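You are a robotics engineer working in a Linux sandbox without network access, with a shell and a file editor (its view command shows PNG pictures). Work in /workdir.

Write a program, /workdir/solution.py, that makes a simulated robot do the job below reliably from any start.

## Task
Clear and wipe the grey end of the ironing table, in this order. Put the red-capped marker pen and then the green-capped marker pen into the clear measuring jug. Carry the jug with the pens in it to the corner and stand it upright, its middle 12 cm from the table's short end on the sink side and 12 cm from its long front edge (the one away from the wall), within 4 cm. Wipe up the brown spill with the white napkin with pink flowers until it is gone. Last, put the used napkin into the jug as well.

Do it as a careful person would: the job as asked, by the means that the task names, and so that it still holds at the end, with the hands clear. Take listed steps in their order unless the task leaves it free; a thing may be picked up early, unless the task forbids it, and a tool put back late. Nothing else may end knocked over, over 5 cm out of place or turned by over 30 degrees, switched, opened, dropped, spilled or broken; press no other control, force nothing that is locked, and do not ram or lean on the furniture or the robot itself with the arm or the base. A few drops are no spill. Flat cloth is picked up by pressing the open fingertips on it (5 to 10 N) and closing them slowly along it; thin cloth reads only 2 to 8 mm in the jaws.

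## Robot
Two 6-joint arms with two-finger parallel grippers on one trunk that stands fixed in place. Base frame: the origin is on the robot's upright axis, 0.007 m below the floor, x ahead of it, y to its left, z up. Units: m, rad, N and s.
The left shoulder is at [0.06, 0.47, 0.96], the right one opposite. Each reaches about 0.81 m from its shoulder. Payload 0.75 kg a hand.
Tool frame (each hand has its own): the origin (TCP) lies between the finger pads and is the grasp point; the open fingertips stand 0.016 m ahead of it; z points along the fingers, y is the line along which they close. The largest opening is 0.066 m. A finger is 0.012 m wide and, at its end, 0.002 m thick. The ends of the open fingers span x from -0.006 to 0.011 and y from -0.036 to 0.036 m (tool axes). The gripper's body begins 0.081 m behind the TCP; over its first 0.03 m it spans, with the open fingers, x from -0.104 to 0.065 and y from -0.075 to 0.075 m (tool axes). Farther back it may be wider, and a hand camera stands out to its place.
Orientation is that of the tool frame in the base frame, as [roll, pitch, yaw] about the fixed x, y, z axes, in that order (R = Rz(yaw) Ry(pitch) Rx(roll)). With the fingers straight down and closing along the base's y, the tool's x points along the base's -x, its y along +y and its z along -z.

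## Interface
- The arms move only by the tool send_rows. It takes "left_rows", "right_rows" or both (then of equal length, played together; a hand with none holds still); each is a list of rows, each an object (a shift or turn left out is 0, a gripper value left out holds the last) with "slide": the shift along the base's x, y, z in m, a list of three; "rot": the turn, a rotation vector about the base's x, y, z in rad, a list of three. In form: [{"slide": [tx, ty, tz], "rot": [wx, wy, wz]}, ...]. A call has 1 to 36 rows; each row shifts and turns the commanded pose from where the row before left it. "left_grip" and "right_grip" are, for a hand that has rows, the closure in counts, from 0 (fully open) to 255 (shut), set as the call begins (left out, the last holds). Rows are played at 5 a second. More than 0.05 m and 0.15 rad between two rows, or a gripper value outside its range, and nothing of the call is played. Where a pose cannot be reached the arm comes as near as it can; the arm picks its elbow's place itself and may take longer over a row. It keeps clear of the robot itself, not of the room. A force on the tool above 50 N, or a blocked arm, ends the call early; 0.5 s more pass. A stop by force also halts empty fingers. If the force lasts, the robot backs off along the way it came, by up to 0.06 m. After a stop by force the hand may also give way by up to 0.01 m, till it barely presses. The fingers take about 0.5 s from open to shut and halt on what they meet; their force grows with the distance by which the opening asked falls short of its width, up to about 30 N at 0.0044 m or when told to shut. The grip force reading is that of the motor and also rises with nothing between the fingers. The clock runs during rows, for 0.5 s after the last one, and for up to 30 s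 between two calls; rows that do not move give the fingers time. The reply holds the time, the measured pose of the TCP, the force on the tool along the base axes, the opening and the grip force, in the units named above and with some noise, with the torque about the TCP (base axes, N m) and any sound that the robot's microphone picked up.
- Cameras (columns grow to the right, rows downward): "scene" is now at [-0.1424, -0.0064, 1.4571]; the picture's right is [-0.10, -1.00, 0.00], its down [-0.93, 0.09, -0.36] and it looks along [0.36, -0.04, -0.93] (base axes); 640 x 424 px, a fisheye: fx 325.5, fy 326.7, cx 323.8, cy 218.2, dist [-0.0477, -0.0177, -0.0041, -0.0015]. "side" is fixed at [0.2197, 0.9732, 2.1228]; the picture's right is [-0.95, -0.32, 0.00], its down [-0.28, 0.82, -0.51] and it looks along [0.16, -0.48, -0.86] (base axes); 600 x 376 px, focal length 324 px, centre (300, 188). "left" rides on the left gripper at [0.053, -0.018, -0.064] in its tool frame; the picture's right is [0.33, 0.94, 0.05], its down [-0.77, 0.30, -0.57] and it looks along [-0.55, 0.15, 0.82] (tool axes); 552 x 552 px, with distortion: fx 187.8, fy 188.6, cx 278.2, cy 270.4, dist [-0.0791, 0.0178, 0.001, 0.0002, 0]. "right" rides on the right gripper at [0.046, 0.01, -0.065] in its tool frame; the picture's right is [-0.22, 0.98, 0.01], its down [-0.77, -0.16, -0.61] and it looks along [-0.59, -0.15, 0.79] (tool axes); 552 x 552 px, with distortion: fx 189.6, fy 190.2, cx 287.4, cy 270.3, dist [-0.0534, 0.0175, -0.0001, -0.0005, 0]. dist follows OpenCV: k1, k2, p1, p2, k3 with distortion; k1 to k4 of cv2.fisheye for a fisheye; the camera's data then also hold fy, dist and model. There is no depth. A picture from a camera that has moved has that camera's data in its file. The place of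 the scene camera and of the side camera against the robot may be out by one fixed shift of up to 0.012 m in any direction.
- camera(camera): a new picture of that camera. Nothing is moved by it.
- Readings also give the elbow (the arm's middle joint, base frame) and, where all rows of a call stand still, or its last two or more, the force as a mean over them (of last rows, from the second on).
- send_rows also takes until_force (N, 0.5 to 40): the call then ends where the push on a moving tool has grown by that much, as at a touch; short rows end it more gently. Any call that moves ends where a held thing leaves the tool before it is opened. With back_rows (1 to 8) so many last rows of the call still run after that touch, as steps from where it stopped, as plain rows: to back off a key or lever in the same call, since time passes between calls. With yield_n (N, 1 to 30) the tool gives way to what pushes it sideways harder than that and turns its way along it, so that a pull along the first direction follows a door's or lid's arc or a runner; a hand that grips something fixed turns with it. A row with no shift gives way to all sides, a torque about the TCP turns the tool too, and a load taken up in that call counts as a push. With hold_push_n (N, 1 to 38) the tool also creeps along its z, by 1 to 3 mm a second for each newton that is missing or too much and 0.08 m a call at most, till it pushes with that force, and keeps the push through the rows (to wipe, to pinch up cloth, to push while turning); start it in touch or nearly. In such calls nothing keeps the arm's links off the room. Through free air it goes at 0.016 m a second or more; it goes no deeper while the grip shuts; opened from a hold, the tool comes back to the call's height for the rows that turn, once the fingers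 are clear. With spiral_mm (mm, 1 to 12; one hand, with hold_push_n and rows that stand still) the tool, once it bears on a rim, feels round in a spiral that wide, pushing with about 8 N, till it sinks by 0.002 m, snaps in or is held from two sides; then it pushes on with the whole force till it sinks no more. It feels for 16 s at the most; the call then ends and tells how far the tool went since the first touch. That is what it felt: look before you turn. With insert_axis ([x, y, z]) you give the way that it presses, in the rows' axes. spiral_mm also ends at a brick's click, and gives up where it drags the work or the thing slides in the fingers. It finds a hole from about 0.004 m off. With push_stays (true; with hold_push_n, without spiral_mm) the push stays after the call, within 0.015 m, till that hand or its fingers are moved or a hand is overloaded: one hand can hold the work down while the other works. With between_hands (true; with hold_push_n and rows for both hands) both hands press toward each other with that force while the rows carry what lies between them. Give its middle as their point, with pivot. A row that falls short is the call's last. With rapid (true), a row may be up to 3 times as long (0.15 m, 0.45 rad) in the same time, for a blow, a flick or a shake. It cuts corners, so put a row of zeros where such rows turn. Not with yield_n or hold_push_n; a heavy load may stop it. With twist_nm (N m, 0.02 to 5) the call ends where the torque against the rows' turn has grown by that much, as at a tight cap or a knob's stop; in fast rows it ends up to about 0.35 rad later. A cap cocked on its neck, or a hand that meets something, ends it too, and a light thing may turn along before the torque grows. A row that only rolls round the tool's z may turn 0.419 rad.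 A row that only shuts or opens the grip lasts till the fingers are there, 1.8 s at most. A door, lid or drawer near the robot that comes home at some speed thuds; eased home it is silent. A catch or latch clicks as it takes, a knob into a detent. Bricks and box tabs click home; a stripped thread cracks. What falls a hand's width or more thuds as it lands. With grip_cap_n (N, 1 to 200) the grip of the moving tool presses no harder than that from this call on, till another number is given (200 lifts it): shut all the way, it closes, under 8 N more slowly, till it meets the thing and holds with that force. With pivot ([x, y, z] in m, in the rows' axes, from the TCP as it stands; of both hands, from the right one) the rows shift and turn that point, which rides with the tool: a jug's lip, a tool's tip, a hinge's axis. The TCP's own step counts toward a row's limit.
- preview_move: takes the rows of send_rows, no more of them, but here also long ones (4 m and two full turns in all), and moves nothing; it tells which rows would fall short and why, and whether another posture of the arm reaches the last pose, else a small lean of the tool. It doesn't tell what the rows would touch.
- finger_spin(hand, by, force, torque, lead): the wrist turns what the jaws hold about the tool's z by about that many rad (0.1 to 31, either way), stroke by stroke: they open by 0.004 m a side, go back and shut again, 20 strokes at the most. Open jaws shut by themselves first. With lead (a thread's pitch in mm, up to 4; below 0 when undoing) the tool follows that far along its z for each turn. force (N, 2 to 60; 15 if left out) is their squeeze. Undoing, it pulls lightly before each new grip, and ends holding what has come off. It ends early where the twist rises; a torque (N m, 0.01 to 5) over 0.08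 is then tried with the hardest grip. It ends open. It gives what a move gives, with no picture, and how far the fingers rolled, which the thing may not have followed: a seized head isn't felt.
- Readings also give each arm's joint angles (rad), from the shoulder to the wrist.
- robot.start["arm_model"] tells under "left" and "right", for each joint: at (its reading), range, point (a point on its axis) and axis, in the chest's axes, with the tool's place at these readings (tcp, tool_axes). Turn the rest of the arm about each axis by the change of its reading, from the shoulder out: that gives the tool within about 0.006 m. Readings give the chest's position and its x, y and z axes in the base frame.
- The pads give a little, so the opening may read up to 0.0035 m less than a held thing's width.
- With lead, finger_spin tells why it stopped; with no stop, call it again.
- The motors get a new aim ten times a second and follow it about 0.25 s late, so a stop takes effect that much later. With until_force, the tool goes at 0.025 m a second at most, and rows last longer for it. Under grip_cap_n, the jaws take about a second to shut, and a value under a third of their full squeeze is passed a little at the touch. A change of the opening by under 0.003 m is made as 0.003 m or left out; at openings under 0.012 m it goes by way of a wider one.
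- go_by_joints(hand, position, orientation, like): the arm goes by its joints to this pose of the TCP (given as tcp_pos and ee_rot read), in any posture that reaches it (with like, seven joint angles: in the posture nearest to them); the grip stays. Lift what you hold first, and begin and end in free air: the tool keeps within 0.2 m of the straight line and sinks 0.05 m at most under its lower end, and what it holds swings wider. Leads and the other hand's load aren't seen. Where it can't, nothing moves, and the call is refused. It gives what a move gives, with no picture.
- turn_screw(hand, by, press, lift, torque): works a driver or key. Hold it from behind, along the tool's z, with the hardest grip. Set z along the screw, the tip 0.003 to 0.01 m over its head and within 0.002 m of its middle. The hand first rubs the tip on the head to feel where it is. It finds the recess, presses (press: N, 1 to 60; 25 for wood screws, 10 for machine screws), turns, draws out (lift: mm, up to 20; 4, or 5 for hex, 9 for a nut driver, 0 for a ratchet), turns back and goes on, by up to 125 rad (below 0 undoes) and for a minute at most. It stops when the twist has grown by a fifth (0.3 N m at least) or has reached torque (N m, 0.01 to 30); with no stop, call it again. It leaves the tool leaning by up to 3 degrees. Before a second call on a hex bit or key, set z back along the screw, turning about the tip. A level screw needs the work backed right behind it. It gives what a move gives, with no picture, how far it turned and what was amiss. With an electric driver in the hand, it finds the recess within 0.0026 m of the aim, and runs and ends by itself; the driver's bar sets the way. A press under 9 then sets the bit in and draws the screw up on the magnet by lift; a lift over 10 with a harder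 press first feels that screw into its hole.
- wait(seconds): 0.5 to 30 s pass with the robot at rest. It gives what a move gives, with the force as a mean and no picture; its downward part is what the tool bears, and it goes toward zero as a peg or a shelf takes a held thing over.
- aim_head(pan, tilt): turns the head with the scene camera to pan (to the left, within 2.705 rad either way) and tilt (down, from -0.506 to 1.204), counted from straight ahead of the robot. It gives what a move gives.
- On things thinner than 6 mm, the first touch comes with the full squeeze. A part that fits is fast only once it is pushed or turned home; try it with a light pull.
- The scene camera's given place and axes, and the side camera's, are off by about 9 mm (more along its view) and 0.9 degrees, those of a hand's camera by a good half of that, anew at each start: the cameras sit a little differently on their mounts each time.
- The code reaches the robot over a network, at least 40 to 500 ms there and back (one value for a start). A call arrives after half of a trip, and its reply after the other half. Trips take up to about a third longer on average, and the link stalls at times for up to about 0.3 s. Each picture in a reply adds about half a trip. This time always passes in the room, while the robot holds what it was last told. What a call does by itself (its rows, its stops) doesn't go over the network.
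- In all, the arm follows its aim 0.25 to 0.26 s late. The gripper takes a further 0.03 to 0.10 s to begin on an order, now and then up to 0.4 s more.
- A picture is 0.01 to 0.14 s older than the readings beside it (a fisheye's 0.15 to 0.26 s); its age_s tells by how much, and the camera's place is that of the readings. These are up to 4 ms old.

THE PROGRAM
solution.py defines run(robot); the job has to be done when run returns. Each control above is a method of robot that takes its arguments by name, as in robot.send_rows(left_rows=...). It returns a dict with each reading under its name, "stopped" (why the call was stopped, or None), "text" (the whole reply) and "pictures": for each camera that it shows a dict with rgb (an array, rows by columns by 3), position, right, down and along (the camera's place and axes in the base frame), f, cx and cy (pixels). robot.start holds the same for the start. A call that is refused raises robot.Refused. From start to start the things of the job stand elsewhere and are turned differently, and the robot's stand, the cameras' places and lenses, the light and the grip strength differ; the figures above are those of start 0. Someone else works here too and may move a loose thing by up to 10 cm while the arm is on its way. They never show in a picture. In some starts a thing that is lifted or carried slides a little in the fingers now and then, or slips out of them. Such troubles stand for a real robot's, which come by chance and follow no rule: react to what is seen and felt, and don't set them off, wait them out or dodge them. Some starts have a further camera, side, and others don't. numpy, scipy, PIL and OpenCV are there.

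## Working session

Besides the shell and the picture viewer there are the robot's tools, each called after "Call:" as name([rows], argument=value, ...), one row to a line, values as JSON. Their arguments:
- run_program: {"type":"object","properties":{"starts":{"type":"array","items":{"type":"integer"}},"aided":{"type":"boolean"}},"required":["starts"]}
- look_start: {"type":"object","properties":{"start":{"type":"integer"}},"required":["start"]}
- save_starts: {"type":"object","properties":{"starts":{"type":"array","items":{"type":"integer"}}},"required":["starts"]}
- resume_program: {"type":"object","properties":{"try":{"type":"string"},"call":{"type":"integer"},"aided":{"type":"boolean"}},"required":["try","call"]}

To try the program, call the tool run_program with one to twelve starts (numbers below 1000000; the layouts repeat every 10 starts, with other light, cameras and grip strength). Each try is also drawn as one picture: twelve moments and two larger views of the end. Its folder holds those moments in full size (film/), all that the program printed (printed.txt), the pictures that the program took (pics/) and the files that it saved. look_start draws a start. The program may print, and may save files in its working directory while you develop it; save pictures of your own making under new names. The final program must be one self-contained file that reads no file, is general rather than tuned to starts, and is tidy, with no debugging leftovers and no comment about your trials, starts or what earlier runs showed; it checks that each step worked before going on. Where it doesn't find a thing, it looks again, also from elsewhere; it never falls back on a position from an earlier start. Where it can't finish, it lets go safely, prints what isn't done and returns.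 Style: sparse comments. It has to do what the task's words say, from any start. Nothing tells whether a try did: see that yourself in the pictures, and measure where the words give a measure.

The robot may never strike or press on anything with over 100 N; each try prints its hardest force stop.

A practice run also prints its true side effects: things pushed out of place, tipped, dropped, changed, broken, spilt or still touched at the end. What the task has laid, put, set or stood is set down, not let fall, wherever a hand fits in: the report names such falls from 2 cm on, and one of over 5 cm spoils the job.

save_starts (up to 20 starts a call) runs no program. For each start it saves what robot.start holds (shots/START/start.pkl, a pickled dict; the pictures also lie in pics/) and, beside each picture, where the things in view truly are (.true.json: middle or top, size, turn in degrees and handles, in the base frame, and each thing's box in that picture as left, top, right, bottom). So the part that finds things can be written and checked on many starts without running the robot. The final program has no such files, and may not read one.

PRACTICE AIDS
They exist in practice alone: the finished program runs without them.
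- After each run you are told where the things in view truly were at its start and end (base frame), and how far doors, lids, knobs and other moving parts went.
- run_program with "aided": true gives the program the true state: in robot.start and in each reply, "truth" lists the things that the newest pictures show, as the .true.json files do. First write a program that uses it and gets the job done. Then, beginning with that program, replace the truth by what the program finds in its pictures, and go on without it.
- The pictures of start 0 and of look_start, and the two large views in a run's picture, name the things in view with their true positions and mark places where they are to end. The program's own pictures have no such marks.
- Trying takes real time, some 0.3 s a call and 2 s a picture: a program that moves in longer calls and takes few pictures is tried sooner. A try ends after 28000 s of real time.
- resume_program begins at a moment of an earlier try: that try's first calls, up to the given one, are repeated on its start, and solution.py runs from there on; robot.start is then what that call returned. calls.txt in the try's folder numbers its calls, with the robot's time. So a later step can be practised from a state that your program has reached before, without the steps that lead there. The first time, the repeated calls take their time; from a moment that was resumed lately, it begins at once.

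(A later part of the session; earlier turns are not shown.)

Call:
run_program(starts=[140,241,342,443,544,645,746,847,948,1049,1153,1256])

```text
start 140: the program ran to its end; ended at 513 s after 294 calls; force stops 0; side effects: none; picture: runs/022_start140/film.png
truly, at the start (base frame, m): marker pen middle [0.552, 0.609, 0.763], turned 153.0 degrees; measuring jug middle [0.417, 0.865, 0.821], turned -51.0 degrees; marker pen middle [0.605, 0.69, 0.763], turned 152.0 degrees; grey table corner top [0.457, 0.706, 0.755], turned -51.0 degrees; flowered napkin middle [0.754, 0.829, 0.755], its own corners [[0.557, 0.841, 0.755], [0.727, 0.646, 0.756], [0.932, 0.814, 0.755], [0.762, 1.009, 0.755]], 100% lying open; lint roller middle [0.61, -0.519, 0.857], turned -31.0 degrees; grimy old sponge middle [0.634, -0.671, 0.847]; small brass cash box key middle [0.414, -0.825, 0.861], turned -51.0 degrees; cash box lock middle [0.43, -0.84, 0.86], turned to -0.0 degrees (shut 0.0, open 90.0)
truly, at the end (base frame, m): marker pen middle [0.499, 0.607, 0.807], turned 117.0 degrees; measuring jug middle [0.513, 0.593, 0.821], turned -56.0 degrees; marker pen middle [0.515, 0.633, 0.817], turned 150.0 degrees; grey table corner top [0.457, 0.706, 0.755], turned -51.0 degrees; flowered napkin middle [0.512, 0.594, 0.805], its own corners [[0.534, 0.591, 0.761], [0.524, 0.569, 0.759], [0.501, 0.571, 0.848], [0.52, 0.616, 0.759]], 11% lying open; lint roller middle [0.61, -0.519, 0.857], turned -31.0 degrees; grimy old sponge middle [0.634, -0.671, 0.847]; folded teal batik headscarf middle [0.624, 1.065, 0.866], its own corners [[0.471, 1.072, 0.866], [0.475, 1.068, 0.868], [0.478, 1.07, 0.87], [0.481, 1.076, 0.87]], 27% lying open; folded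 brown cloth middle [0.617, 1.07, 0.859], its own corners [[0.45, 1.074, 0.86], [0.456, 1.071, 0.861], [0.459, 1.073, 0.863], [0.461, 1.08, 0.864]], 27% lying open; small brass cash box key middle [0.414, -0.825, 0.861], turned -51.0 degrees; folded blue jersey middle [0.584, 1.078, 0.837]; cash box lock middle [0.43, -0.84, 0.86], turned to -0.0 degrees (shut 0.0, open 90.0); folded white shirt middle [0.587, 1.085, 0.799]; folded beige trousers middle [0.59, 1.072, 0.768]
truly, parts that move: cash box lock turns from 0 (shut) to 90 (open) degrees: -0 at the start, -0 to -0 on the way, -0 at the end; left brass key turns from -60 (shut) to 60 (open) degrees: -60 at the start, -60 to -60 on the way, -60 at the end; right brass key turns from -60 (shut) to 60 (open) degrees: -60 at the start, -60 to -60 on the way, -60 at the end

start 241: the program ran to its end; ended at 374 s after 220 calls; force stops 0; side effects: none; picture: runs/022_start241/film.png
truly, at the start (base frame, m): marker pen middle [0.442, 0.667, 0.755], turned 142.0 degrees; measuring jug middle [0.235, 0.878, 0.818], turned -52.0 degrees; marker pen middle [0.446, 0.752, 0.755], turned -11.0 degrees; grey table corner top [0.291, 0.736, 0.746], turned -40.0 degrees; flowered napkin middle [0.557, 0.918, 0.747], its own corners [[0.36, 0.889, 0.747], [0.568, 0.732, 0.747], [0.735, 0.94, 0.747], [0.527, 1.096, 0.747]], 100% lying open; lint roller middle [0.694, -0.434, 0.848], turned -20.0 degrees; grimy old sponge middle [0.749, -0.579, 0.838]
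truly, at the end (base frame, m): marker pen middle [0.376, 0.664, 0.807], turned 129.0 degrees; measuring jug middle [0.371, 0.646, 0.818], turned -56.0 degrees; marker pen middle [0.358, 0.66, 0.805], turned 99.0 degrees; grey table corner top [0.291, 0.736, 0.746], turned -40.0 degrees; flowered napkin middle [0.358, 0.661, 0.847], its own corners [[0.376, 0.705, 0.875], [0.313, 0.661, 0.796], [0.422, 0.66, 0.917], [0.388, 0.69, 0.801]], 16% lying open; lint roller middle [0.694, -0.434, 0.848], turned -20.0 degrees; folded teal batik headscarf middle [0.38, 1.122, 0.857], its own corners [[0.228, 1.097, 0.858], [0.233, 1.095, 0.86], [0.236, 1.097, 0.861], [0.237, 1.104, 0.862]], 27% lying open; folded brown cloth middle [0.372, 1.126, 0.851], its own corners [[0.208, 1.096, 0.851], [0.214, 1.093, 0.853], [0.217, 1.096, 0.855], [0.218, 1.103, 0.856]], 27% lying open; folded blue jersey middle [0.338, 1.127, 0.828]; grimy old sponge middle [0.749, -0.579, 0.838]; folded white shirt middle [0.34, 1.135, 0.79]; folded beige trousers middle [0.345, 1.123, 0.759]; right brass key middle [0.078, 1.054, 0.748], turned to -60.0 degrees (shut -60.0, open 60.0); left brass key middle [0.053, 1.034, 0.748], turned to -60.0 degrees (shut -60.0, open 60.0)
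truly, parts that move: right brass key turns from -60 (shut) to 60 (open) degrees: -60 at the start, -60 to -60 on the way, -60 at the end; left brass key turns from -60 (shut) to 60 (open) degrees: -60 at the start, -60 to -60 on the way, -60 at the end
The fingers have lost the green pen; looking for it.

start 342: the program ran to its end; ended at 430 s after 239 calls; force stops 0; side effects: none; picture: runs/022_start342/film.png
truly, at the start (base frame, m): marker pen middle [0.509, 0.711, 0.825], turned 164.0 degrees; measuring jug middle [0.288, 1.013, 0.897], turned -152.0 degrees; marker pen middle [0.562, 0.805, 0.825], turned 146.0 degrees; grey table corner top [0.376, 0.834, 0.815], turned -49.0 degrees; flowered napkin middle [0.694, 0.985, 0.816], its own corners [[0.477, 0.987, 0.816], [0.675, 0.783, 0.816], [0.89, 0.978, 0.816], [0.693, 1.182, 0.816]], 100% lying open; lint roller middle [0.61, -0.497, 0.928], turned -29.0 degrees; small brass cash box key middle [0.404, -0.832, 0.937], turned -49.0 degrees
truly, at the end (base frame, m): marker pen middle [0.454, 0.747, 0.895], turned 91.0 degrees; measuring jug middle [0.436, 0.707, 0.897], turned -153.0 degrees; marker pen middle [0.441, 0.731, 0.891], turned 112.0 degrees; grey table corner top [0.376, 0.834, 0.815], turned -49.0 degrees; flowered napkin middle [0.454, 0.709, 0.875], its own corners [[0.463, 0.726, 0.825], [0.425, 0.669, 0.82], [0.467, 0.678, 0.82], [0.476, 0.767, 0.918]], 12% lying open; lint roller middle [0.61, -0.497, 0.928], turned -29.0 degrees; folded teal batik headscarf middle [0.539, 1.235, 0.936], its own corners [[0.371, 1.234, 0.937], [0.376, 1.23, 0.939], [0.379, 1.233, 0.941], [0.382, 1.239, 0.942]], 27% lying open; folded brown cloth middle [0.531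, 1.241, 0.929], its own corners [[0.348, 1.236, 0.93], [0.355, 1.232, 0.932], [0.358, 1.235, 0.934], [0.361, 1.242, 0.935]], 26% lying open; small brass cash box key middle [0.404, -0.832, 0.937], turned -49.0 degrees; folded blue jersey middle [0.494, 1.248, 0.905]
truly, parts that move: left brass key turns from -60 (shut) to 60 (open) degrees: -60 at the start, -60 to -60 on the way, -60 at the end; right brass key turns from -60 (shut) to 60 (open) degrees: -60 at the start, -60 to -60 on the way, -60 at the end

start 443: the program ran to its end; ended at 318 s after 180 calls; force stops 0; side effects: none; picture: runs/022_start443/film.png
truly, at the start (base frame, m): marker pen middle [0.5, 0.582, 0.837], turned 99.0 degrees; measuring jug middle [0.274, 0.881, 0.908], turned -171.0 degrees; marker pen middle [0.525, 0.664, 0.837], turned -49.0 degrees; grey table corner top [0.347, 0.719, 0.827], turned -50.0 degrees; flowered napkin middle [0.672, 0.864, 0.828], its own corners [[0.453, 0.872, 0.828], [0.648, 0.661, 0.828], [0.869, 0.853, 0.828], [0.675, 1.064, 0.828]], 100% lying open; lint roller middle [0.554, -0.629, 0.941], turned -30.0 degrees
truly, at the end (base frame, m): marker pen middle [0.414, 0.614, 0.903], turned -92.0 degrees; measuring jug middle [0.407, 0.587, 0.908], turned -153.0 degrees; marker pen middle [0.434, 0.59, 0.892], turned -140.0 degrees; grey table corner top [0.347, 0.719, 0.827], turned -50.0 degrees; flowered napkin middle [0.426, 0.588, 0.918], its own corners [[0.428, 0.596, 0.897], [0.386, 0.554, 0.846], [0.427, 0.651, 0.917], [0.389, 0.586, 0.895]], 14% lying open; lint roller middle [0.554, -0.629, 0.941], turned -30.0 degrees; folded teal batik headscarf middle [0.52, 1.12, 0.949], its own corners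 [[0.351, 1.123, 0.95], [0.356, 1.119, 0.952], [0.36, 1.121, 0.954], [0.363, 1.128, 0.955]], 27% lying open; folded brown cloth middle [0.513, 1.126, 0.942], its own corners [[0.329, 1.125, 0.943], [0.335, 1.121, 0.945], [0.338, 1.124, 0.947], [0.341, 1.132, 0.948]], 26% lying open; folded blue jersey middle [0.476, 1.134, 0.917]
truly, parts that move: left brass key turns from -60 (shut) to 60 (open) degrees: -60 at the start, -60 to -60 on the way, -60 at the end; right brass key turns from -60 (shut) to 60 (open) degrees: -60 at the start, -60 to -60 on the way, -60 at the end

start 544: the program ran to its end; ended at 307 s after 184 calls; force stops 0; side effects: none; picture: runs/022_start544/film.png
truly, at the start (base frame, m): marker pen middle [0.454, 0.637, 0.772], turned -37.0 degrees; measuring jug middle [0.259, 0.897, 0.834], turned -44.0 degrees; marker pen middle [0.516, 0.707, 0.772], turned 127.0 degrees; grey table corner top [0.321, 0.743, 0.764], turned -44.0 degrees; flowered napkin middle [0.603, 0.905, 0.764], its own corners [[0.403, 0.892, 0.764], [0.6, 0.718, 0.765], [0.785, 0.914, 0.764], [0.587, 1.088, 0.764]], 100% lying open
truly, at the end (base frame, m): marker pen middle [0.376, 0.657, 0.818], turned 124.0 degrees; measuring jug middle [0.394, 0.645, 0.834], turned -48.0 degrees; marker pen middle [0.391, 0.673, 0.824], turned 136.0 degrees; grey table corner top [0.321, 0.743, 0.764], turned -44.0 degrees; flowered napkin middle [0.397, 0.653, 0.831], its own corners [[0.395, 0.611, 0.773], [0.411, 0.618, 0.782], [0.428, 0.645, 0.772], [0.416, 0.692, 0.823]], 12% lying open; folded teal batik headscarf middle [0.441, 1.126, 0.876], its own corners [[0.286, 1.112, 0.877], [0.291, 1.109, 0.879], [0.294, 1.111, 0.88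], [0.296, 1.118, 0.881]], 27% lying open; folded brown cloth middle [0.433, 1.13, 0.87], its own corners [[0.265, 1.112, 0.87], [0.271, 1.109, 0.872], [0.274, 1.112, 0.874], [0.276, 1.119, 0.875]], 27% lying open; folded blue jersey middle [0.399, 1.134, 0.847]; folded white shirt middle [0.401, 1.141, 0.809]; folded beige trousers middle [0.406, 1.129, 0.777]
truly, parts that move: left brass key turns from -60 (shut) to 60 (open) degrees: -60 at the start, -60 to -60 on the way, -60 at the end; right brass key turns from -60 (shut) to 60 (open) degrees: -60 at the start, -60 to -60 on the way, -60 at the end

start 645: the program ran to its end; ended at 327 s after 198 calls; force stops 0; side effects: none; picture: runs/022_start645/film.png
truly, at the start (base frame, m): marker pen middle [0.485, 0.73, 0.762], turned -42.0 degrees; measuring jug middle [0.308, 0.941, 0.825], turned -42.0 degrees; marker pen middle [0.53, 0.806, 0.762], turned -158.0 degrees; grey table corner top [0.373, 0.792, 0.753], turned -42.0 degrees; flowered napkin middle [0.646, 0.963, 0.754], its own corners [[0.449, 0.942, 0.754], [0.65, 0.777, 0.754], [0.825, 0.977, 0.754], [0.624, 1.142, 0.754]], 100% lying open
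truly, at the end (base frame, m): marker pen middle [0.424, 0.707, 0.81], turned 126.0 degrees; measuring jug middle [0.449, 0.699, 0.825], turned -40.0 degrees; marker pen middle [0.463, 0.693, 0.823], turned -56.0 degrees; grey table corner top [0.373, 0.792, 0.753], turned -42.0 degrees; flowered napkin middle [0.428, 0.706, 0.802], its own corners [[0.42, 0.714, 0.772], [0.4, 0.682, 0.758], [0.442, 0.718, 0.771], [0.393, 0.695, 0.774]], 12% lying open; folded teal batik headscarf middle [0.478, 1.174, 0.865], its own corners [[0.326, 1.155, 0.865], [0.331, 1.152, 0.867], [0.334, 1.155, 0.869], [0.336, 1.161, 0.869]], 27% lying open; folded brown cloth middle [0.471, 1.178, 0.858], its own corners [[0.305, 1.155, 0.859], [0.312, 1.152, 0.86], [0.314, 1.155, 0.862], [0.316, 1.162, 0.863]], 27% lying open; folded blue jersey middle [0.437, 1.181, 0.836]; folded white shirt middle [0.439, 1.188, 0.798]; folded beige trousers middle [0.444, 1.176, 0.767]
truly, parts that move: right brass key turns from -60 (shut) to 60 (open) degrees: -60 at the start, -60 to -60 on the way, -60 at the end; left brass key turns from -60 (shut) to 60 (open) degrees: -60 at the start, -60 to -60 on the way, -60 at the end

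start 746: the program ran to its end; ended at 393 s after 232 calls; force stops 0; side effects: none; picture: runs/022_start746/film.png
truly, at the start (base frame, m): marker pen middle [0.558, 0.724, 0.746], turned -15.0 degrees; measuring jug middle [0.319, 0.93, 0.804], turned -142.0 degrees; marker pen middle [0.579, 0.787, 0.746], turned -39.0 degrees; grey table corner top [0.419, 0.783, 0.738], turned -39.0 degrees; flowered napkin middle [0.676, 0.964, 0.738], its own corners [[0.485, 0.933, 0.738], [0.69, 0.783, 0.739], [0.849, 0.988, 0.738], [0.645, 1.137, 0.738]], 100% lying open; small brass cash box key middle [0.7, -0.681, 0.845], turned -39.0 degrees; cash box lock middle [0.72, -0.692, 0.844], turned to -0.0 degrees (shut 0.0, open 90.0)
truly, at the end (base frame, m): marker pen middle [0.49, 0.707, 0.792], turned -61.0 degrees; measuring jug middle [0.487, 0.7, 0.804], turned -143.0 degrees; marker pen middle [0.523, 0.726, 0.802], turned -138.0 degrees; grey table corner top [0.419, 0.783, 0.738], turned -39.0 degrees; flowered napkin middle [0.502, 0.701, 0.805], its own corners [[0.455, 0.706, 0.749], [0.475, 0.689, 0.747], [0.521, 0.67, 0.771], [0.493, 0.757, 0.857]], 12% lying open; folded teal batik headscarf middle [0.501, 1.161, 0.847], its own corners [[0.354, 1.134, 0.847], [0.359, 1.132, 0.849], [0.361, 1.134, 0.85], [0.363, 1.14, 0.851]], 27% lying open; folded brown cloth middle [0.493, 1.164, 0.84], its own corners [[0.334, 1.132, 0.841], [0.34, 1.13, 0.842], [0.342, 1.133, 0.844], [0.343, 1.14, 0.845]], 27% lying open; folded blue jersey middle [0.46, 1.165, 0.818]; right brass key middle [0.211, 1.049, 0.739], turned to -60.0 degrees (shut -60.0, open 60.0); small brass cash box key middle [0.7, -0.681, 0.845], turned -39.0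 degrees; folded white shirt middle [0.462, 1.172, 0.781]; folded beige trousers middle [0.467, 1.16, 0.751]; left brass key middle [0.183, 1.06, 0.739], turned to -60.0 degrees (shut -60.0, open 60.0); cash box lock middle [0.72, -0.692, 0.844], turned to -0.0 degrees (shut 0.0, open 90.0); bunch of keys middle [0.189, 1.083, 0.741], turned -89.0 degrees
truly, parts that move: cash box lock turns from 0 (shut) to 90 (open) degrees: -0 at the start, -0 to -0 on the way, -0 at the end; right brass key turns from -60 (shut) to 60 (open) degrees: -60 at the start, -60 to -60 on the way, -60 at the end; left brass key turns from -60 (shut) to 60 (open) degrees: -60 at the start, -60 to -60 on the way, -60 at the end

start 847: the program ran to its end; ended at 303 s after 177 calls; force stops 0; side effects: none; picture: runs/022_start847/film.png
truly, at the start (base frame, m): marker pen middle [0.477, 0.626, 0.739], turned -45.0 degrees; measuring jug middle [0.258, 0.898, 0.804], turned 133.0 degrees; marker pen middle [0.5, 0.732, 0.739], turned 157.0 degrees; grey table corner top [0.352, 0.73, 0.73], turned -43.0 degrees; flowered napkin middle [0.623, 0.89, 0.731], its own corners [[0.43, 0.875, 0.731], [0.622, 0.709, 0.731], [0.798, 0.9, 0.731], [0.606, 1.066, 0.731]], 100% lying open; lint roller middle [0.668, -0.436, 0.831], turned -23.0 degrees; grimy old sponge middle [0.712, -0.581, 0.821]; cash box lid middle [0.584, -0.822, 0.881], turned to -0.0 degrees (shut 0.0, open 105.0)
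truly, at the end (base frame, m): marker pen middle [0.43, 0.668, 0.794], turned 153.0 degrees; measuring jug middle [0.41, 0.64, 0.804], turned -152.0 degrees; marker pen middle [0.432, 0.645, 0.787], turned 35.0 degrees; grey table corner top [0.352, 0.73, 0.73], turned -43.0 degrees; flowered napkin middle [0.412, 0.651, 0.797], its own corners [[0.44, 0.677, 0.743], [0.387, 0.616, 0.747], [0.477, 0.641, 0.846], [0.448, 0.684, 0.784]], 13% lying open; lint roller middle [0.668, -0.436, 0.831], turned -23.0 degrees; folded teal batik headscarf middle [0.464, 1.101, 0.839], its own corners [[0.315, 1.087, 0.84], [0.32, 1.084, 0.841], [0.323, 1.086, 0.843], [0.324, 1.092, 0.844]], 27% lying open; folded brown cloth middle [0.457, 1.105, 0.833], its own corners [[0.295, 1.087, 0.833], [0.301, 1.084, 0.835], [0.304, 1.086, 0.837], [0.305, 1.093, 0.838]], 27% lying open; folded blue jersey middle [0.424, 1.109, 0.811]; grimy old sponge middle [0.712, -0.581, 0.821]; folded white shirt middle [0.426, 1.116, 0.774]; cash box lid middle [0.584, -0.822, 0.881], turned to -0.0 degrees (shut 0.0, open 105.0); folded beige trousers middle [0.431, 1.104, 0.743]; left brass key middle [0.182, 1.061, 0.732], turned to -60.0 degrees (shut -60.0, open 60.0)
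truly, parts that move: cash box lid turns from 0 (shut) to 105 (open) degrees: -0 at the start, -0 to -0 on the way, -0 at the end; left brass key turns from -60 (shut) to 60 (open) degrees: -60 at the start, -60 to -60 on the way, -60 at the end; right brass key turns from -60 (shut) to 60 (open) degrees: -60 at the start, -60 to -60 on the way, -60 at the end

start 948: the program ran to its end; ended at 329 s after 186 calls; force stops 0; side effects: none; picture: runs/022_start948/film.png
truly, at the start (base frame, m): marker pen middle [0.485, 0.602, 0.743], turned -58.0 degrees; measuring jug middle [0.288, 0.862, 0.803], turned -81.0 degrees; marker pen middle [0.531, 0.671, 0.743], turned -22.0 degrees; grey table corner top [0.353, 0.699, 0.734], turned -49.0 degrees; flowered napkin middle [0.641, 0.836, 0.735], its own corners [[0.445, 0.838, 0.735], [0.624, 0.653, 0.735], [0.818, 0.83, 0.735], [0.639, 1.014, 0.735]], 100% lying open; lint roller middle [0.567, -0.503, 0.834], turned -29.0 degrees; grimy old sponge middle [0.598, -0.653, 0.826]; small brass cash box key middle [0.382, -0.81, 0.843], turned -49.0 degrees; cash box lock middle [0.399, -0.825, 0.842], turned to -0.0 degrees (shut 0.0, open 90.0); sponge middle [0.689, -0.699, 0.826]; cash box lid middle [0.447, -0.884, 0.886], turned to -0.0 degrees (shut 0.0, open 105.0)
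truly, at the end (base frame, m): marker pen middle [0.416, 0.622, 0.791], turned -2.0 degrees; measuring jug middle [0.415, 0.6, 0.803], turned -78.0 degrees; marker pen middle [0.402, 0.61, 0.791], turned -51.0 degrees; grey table corner top [0.353, 0.699, 0.734], turned -49.0 degrees; flowered napkin middle [0.41, 0.602, 0.796], its own corners [[0.409, 0.569, 0.739], [0.419, 0.57, 0.74], [0.445, 0.594, 0.739], [0.438, 0.645, 0.787]], 12% lying open; lint roller middle [0.567, -0.503, 0.834], turned -29.0 degrees; grimy old sponge middle [0.598, -0.653, 0.826]; folded teal batik headscarf middle [0.5, 1.062, 0.844], its own corners [[0.348, 1.061, 0.845], [0.353, 1.058, 0.846], [0.356, 1.06, 0.848], [0.358, 1.066, 0.849]], 27% lying open; small brass cash box key middle [0.382, -0.81, 0.843], turned -49.0 degrees; folded brown cloth middle [0.492, 1.067, 0.838], its own corners [[0.328, 1.063, 0.838], [0.334, 1.06, 0.84], [0.336, 1.062, 0.842], [0.339, 1.069, 0.843]], 27% lying open; folded blue jersey middle [0.46, 1.073, 0.816]; cash box lock middle [0.399, -0.825, 0.842], turned to -0.0 degrees (shut 0.0, open 90.0); folded white shirt middle [0.462, 1.081, 0.778]; sponge middle [0.689, -0.699, 0.826]; folded beige trousers middle [0.466, 1.068, 0.748]; left brass key middle [0.226, 1.046, 0.736], turned to -60.0 degrees (shut -60.0, open 60.0)
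truly, parts that move: cash box lock turns from 0 (shut) to 90 (open) degrees: -0 at the start, -0 to -0 on the way, -0 at the end; cash box lid turns from 0 (shut) to 105 (open) degrees: -0 at the start, -0 to -0 on the way, -0 at the end; left brass key turns from -60 (shut) to 60 (open) degrees: -60 at the start, -60 to -60 on the way, -60 at the end; right brass key turns from -60 (shut) to 60 (open) degrees: -60 at the start, -60 to -60 on the way, -60 at the end

start 1049: the program ran to its end; ended at 316 s after 175 calls; force stops 0; side effects: none; picture: runs/022_start1049/film.png
truly, at the start (base frame, m): marker pen middle [0.394, 0.719, 0.837], turned 164.0 degrees; measuring jug middle [0.205, 0.953, 0.907], turned -44.0 degrees; marker pen middle [0.466, 0.788, 0.837], turned -61.0 degrees; grey table corner top [0.274, 0.785, 0.828], turned -44.0 degrees; flowered napkin middle [0.582, 0.966, 0.828], its own corners [[0.362, 0.95, 0.828], [0.581, 0.76, 0.829], [0.781, 0.977, 0.828], [0.563, 1.166, 0.828]], 100% lying open; lint roller middle [0.631, -0.541, 0.939], turned -24.0 degrees
truly, at the end (base frame, m): marker pen middle [0.327, 0.695, 0.902], turned 136.0 degrees; measuring jug middle [0.356, 0.661, 0.907], turned -46.0 degrees; marker pen middle [0.351, 0.673, 0.891], turned 61.0 degrees; grey table corner top [0.274, 0.785, 0.828], turned -44.0 degrees; flowered napkin middle [0.334, 0.659, 0.906], its own corners [[0.322, 0.637, 0.833], [0.318, 0.626, 0.889], [0.382, 0.635, 0.863], [0.338, 0.719, 0.884]], 11% lying open; folded teal batik headscarf middle [0.403, 1.206, 0.95], its own corners [[0.233, 1.19, 0.951], [0.238, 1.187, 0.953], [0.242, 1.189, 0.955], [0.244, 1.196, 0.956]], 27% lying open; folded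 brown cloth middle [0.394, 1.211, 0.943], its own corners [[0.21, 1.19, 0.944], [0.217, 1.187, 0.946], [0.22, 1.189, 0.948], [0.222, 1.197, 0.949]], 26% lying open; lint roller middle [0.631, -0.541, 0.939], turned -24.0 degrees; folded blue jersey middle [0.357, 1.215, 0.918]
truly, parts that move: right brass key turns from -60 (shut) to 60 (open) degrees: -60 at the start, -60 to -60 on the way, -60 at the end; left brass key turns from -60 (shut) to 60 (open) degrees: -60 at the start, -60 to -60 on the way, -60 at the end

start 1153: the program ran to its end; ended at 295 s after 178 calls; force stops 0; side effects: none; picture: runs/022_start1153/film.png
truly, at the start (base frame, m): marker pen middle [0.5, 0.582, 0.837], turned 99.0 degrees; measuring jug middle [0.274, 0.881, 0.908], turned -171.0 degrees; marker pen middle [0.525, 0.664, 0.837], turned -49.0 degrees; grey table corner top [0.347, 0.719, 0.827], turned -50.0 degrees; flowered napkin middle [0.672, 0.864, 0.828], its own corners [[0.453, 0.872, 0.828], [0.648, 0.661, 0.828], [0.869, 0.853, 0.828], [0.675, 1.064, 0.828]], 100% lying open; lint roller middle [0.554, -0.629, 0.941], turned -30.0 degrees
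truly, at the end (base frame, m): marker pen middle [0.426, 0.637, 0.901], turned -173.0 degrees; measuring jug middle [0.408, 0.591, 0.908], turned -146.0 degrees; marker pen middle [0.424, 0.61, 0.89], turned -156.0 degrees; grey table corner top [0.347, 0.719, 0.827], turned -50.0 degrees; flowered napkin middle [0.407, 0.589, 0.91], its own corners [[0.371, 0.604, 0.902], [0.365, 0.614, 0.918], [0.469, 0.567, 0.913], [0.401, 0.559, 0.832]], 11% lying open; lint roller middle [0.554, -0.629, 0.941], turned -30.0 degrees; folded teal batik headscarf middle [0.52, 1.12, 0.949], its own corners [[0.351, 1.123, 0.95], [0.356, 1.119, 0.952], [0.36, 1.121, 0.954], [0.363, 1.128, 0.955]], 27% lying open; folded brown cloth middle [0.513, 1.126, 0.942], its own corners [[0.329, 1.125, 0.943], [0.335, 1.121, 0.945], [0.338, 1.124, 0.947], [0.341, 1.132, 0.948]], 26% lying open; folded blue jersey middle [0.476, 1.134, 0.917]
truly, parts that move: left brass key turns from -60 (shut) to 60 (open) degrees: -60 at the start, -60 to -60 on the way, -60 at the end; right brass key turns from -60 (shut) to 60 (open) degrees: -60 at the start, -60 to -60 on the way, -60 at the end

start 1256: the program ran to its end; ended at 397 s after 237 calls; force stops 0; side effects: none; picture: runs/022_start1256/film.png
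truly, at the start (base frame, m): marker pen middle [0.558, 0.724, 0.746], turned -15.0 degrees; measuring jug middle [0.319, 0.93, 0.804], turned -142.0 degrees; marker pen middle [0.579, 0.787, 0.746], turned -39.0 degrees; grey table corner top [0.419, 0.783, 0.738], turned -39.0 degrees; flowered napkin middle [0.676, 0.964, 0.738], its own corners [[0.485, 0.933, 0.738], [0.69, 0.783, 0.739], [0.849, 0.988, 0.738], [0.645, 1.137, 0.738]], 100% lying open; small brass cash box key middle [0.7, -0.681, 0.845], turned -39.0 degrees
truly, at the end (base frame, m): marker pen middle [0.514, 0.734, 0.8], turned -129.0 degrees; measuring jug middle [0.486, 0.708, 0.804], turned -134.0 degrees; marker pen middle [0.49, 0.722, 0.792], turned -103.0 degrees; grey table corner top [0.419, 0.783, 0.738], turned -39.0 degrees; flowered napkin middle [0.495, 0.709, 0.808], its own corners [[0.458, 0.703, 0.754], [0.513, 0.678, 0.746], [0.487, 0.694, 0.861], [0.541, 0.718, 0.783]], 12% lying open; folded teal batik headscarf middle [0.501, 1.161, 0.847], its own corners [[0.354, 1.134, 0.847], [0.359, 1.132, 0.849], [0.361, 1.134, 0.85], [0.363, 1.14, 0.851]], 27% lying open; folded brown cloth middle [0.493, 1.164, 0.84], its own corners [[0.334, 1.132, 0.841], [0.34, 1.13, 0.842], [0.342, 1.133, 0.844], [0.343, 1.14, 0.845]], 27% lying open; folded blue jersey middle [0.46, 1.165, 0.818]; right brass key middle [0.211, 1.049, 0.739], turned to -60.0 degrees (shut -60.0, open 60.0); small brass cash box key middle [0.7, -0.681, 0.845], turned -39.0 degrees; folded white shirt middle [0.462, 1.172, 0.781]; folded beige trousers middle [0.467, 1.16, 0.751]; left brass key middle [0.183, 1.06, 0.739], turned to -60.0 degrees (shut -60.0, open 60.0); bunch of keys middle [0.189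, 1.083, 0.741], turned -89.0 degrees
truly, parts that move: right brass key turns from -60 (shut) to 60 (open) degrees: -60 at the start, -60 to -60 on the way, -60 at the end; left brass key turns from -60 (shut) to 60 (open) degrees: -60 at the start, -60 to -60 on the way, -60 at the end
```

```bash
cd /workdir && cat build.py && ls parts dev runs | head -100 && python build.py final && wc solution.py && grep -n "dbg" solution.py; awk 'length>120' solution.py | head
```

```text
"""build.py final | dev | exp <script> <state.pkl>"""
import sys,glob,re,base64
src=''.join(open(f).read().rstrip('\n')+'\n\n' for f in sorted(glob.glob('/workdir/parts/*.py'))).rstrip('\n')+'\n'
if sys.argv[1]=='final':
    src=re.sub(r'^ *dbg\w*\(.*\n','',src,flags=re.M); assert 'dbg' not in src
else:
    if sys.argv[1]=='exp':
        src+=f'\n_BLOB = {base64.b64encode(open(sys.argv[3],"rb").read())!r}\n'+open(sys.argv[2]).read()+'\ndef run(robot):\n    experiment(_restore(robot, _BLOB))\n'
    if sys.argv[1]=='dev' and len(sys.argv)>2: src=src.replace('    while steps:',f'    steps = steps[:{sys.argv[2]}]\n    while steps:')
    src+=open('/workdir/dev/harness.py').read()
compile(src,'solution.py','exec'); open('/workdir/solution.py','w').write(src)
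dev:
a.png
a.txt
b.png
ba1.py
bak017
cam.py
design.py
e1.py
e2.py
e3.py
e4.py
e5.py
ed.py
ends.py
explore1.py
explore2.py
fit1.py
fit2.py
fit3.py
goal.py
harness.py
kin.py
lag.py
lag2.py
lag3.py
lib.py
log.py
m.png
mock.py
mont.py
shape.py
show.py
side0.png
side10.png
t1.py
t10.py
t11.py
t12.py
t13.py
t14.py
t15.py
t16.py
t17.py
t18.py
t2.py
t3.py
t4.py
t5.py
t6.py
t7.py
t8.py
t9.py
tips.py
truth.py
v.py
x_start0

parts:
10_base.py
20_view.py
30_find.py
40_arm.py
45_plan.py
50_job.py

runs:
002_start0
003_start0
003_start3
003_start6
004_start0
005_start1
005_start10
005_start2
005_start3
005_start4
005_start5
005_start6
005_start7
005_start8
005_start9
006_start3
007_start0
007_start2
007_start7
008_start7
009_start7
010_start7
011_start7
012_start0
012_start1
012_start2
012_start9
013_start0
013_start1
013_start2
013_start3
013_start4
013_start5
 1664  9203 78984 solution.py
```

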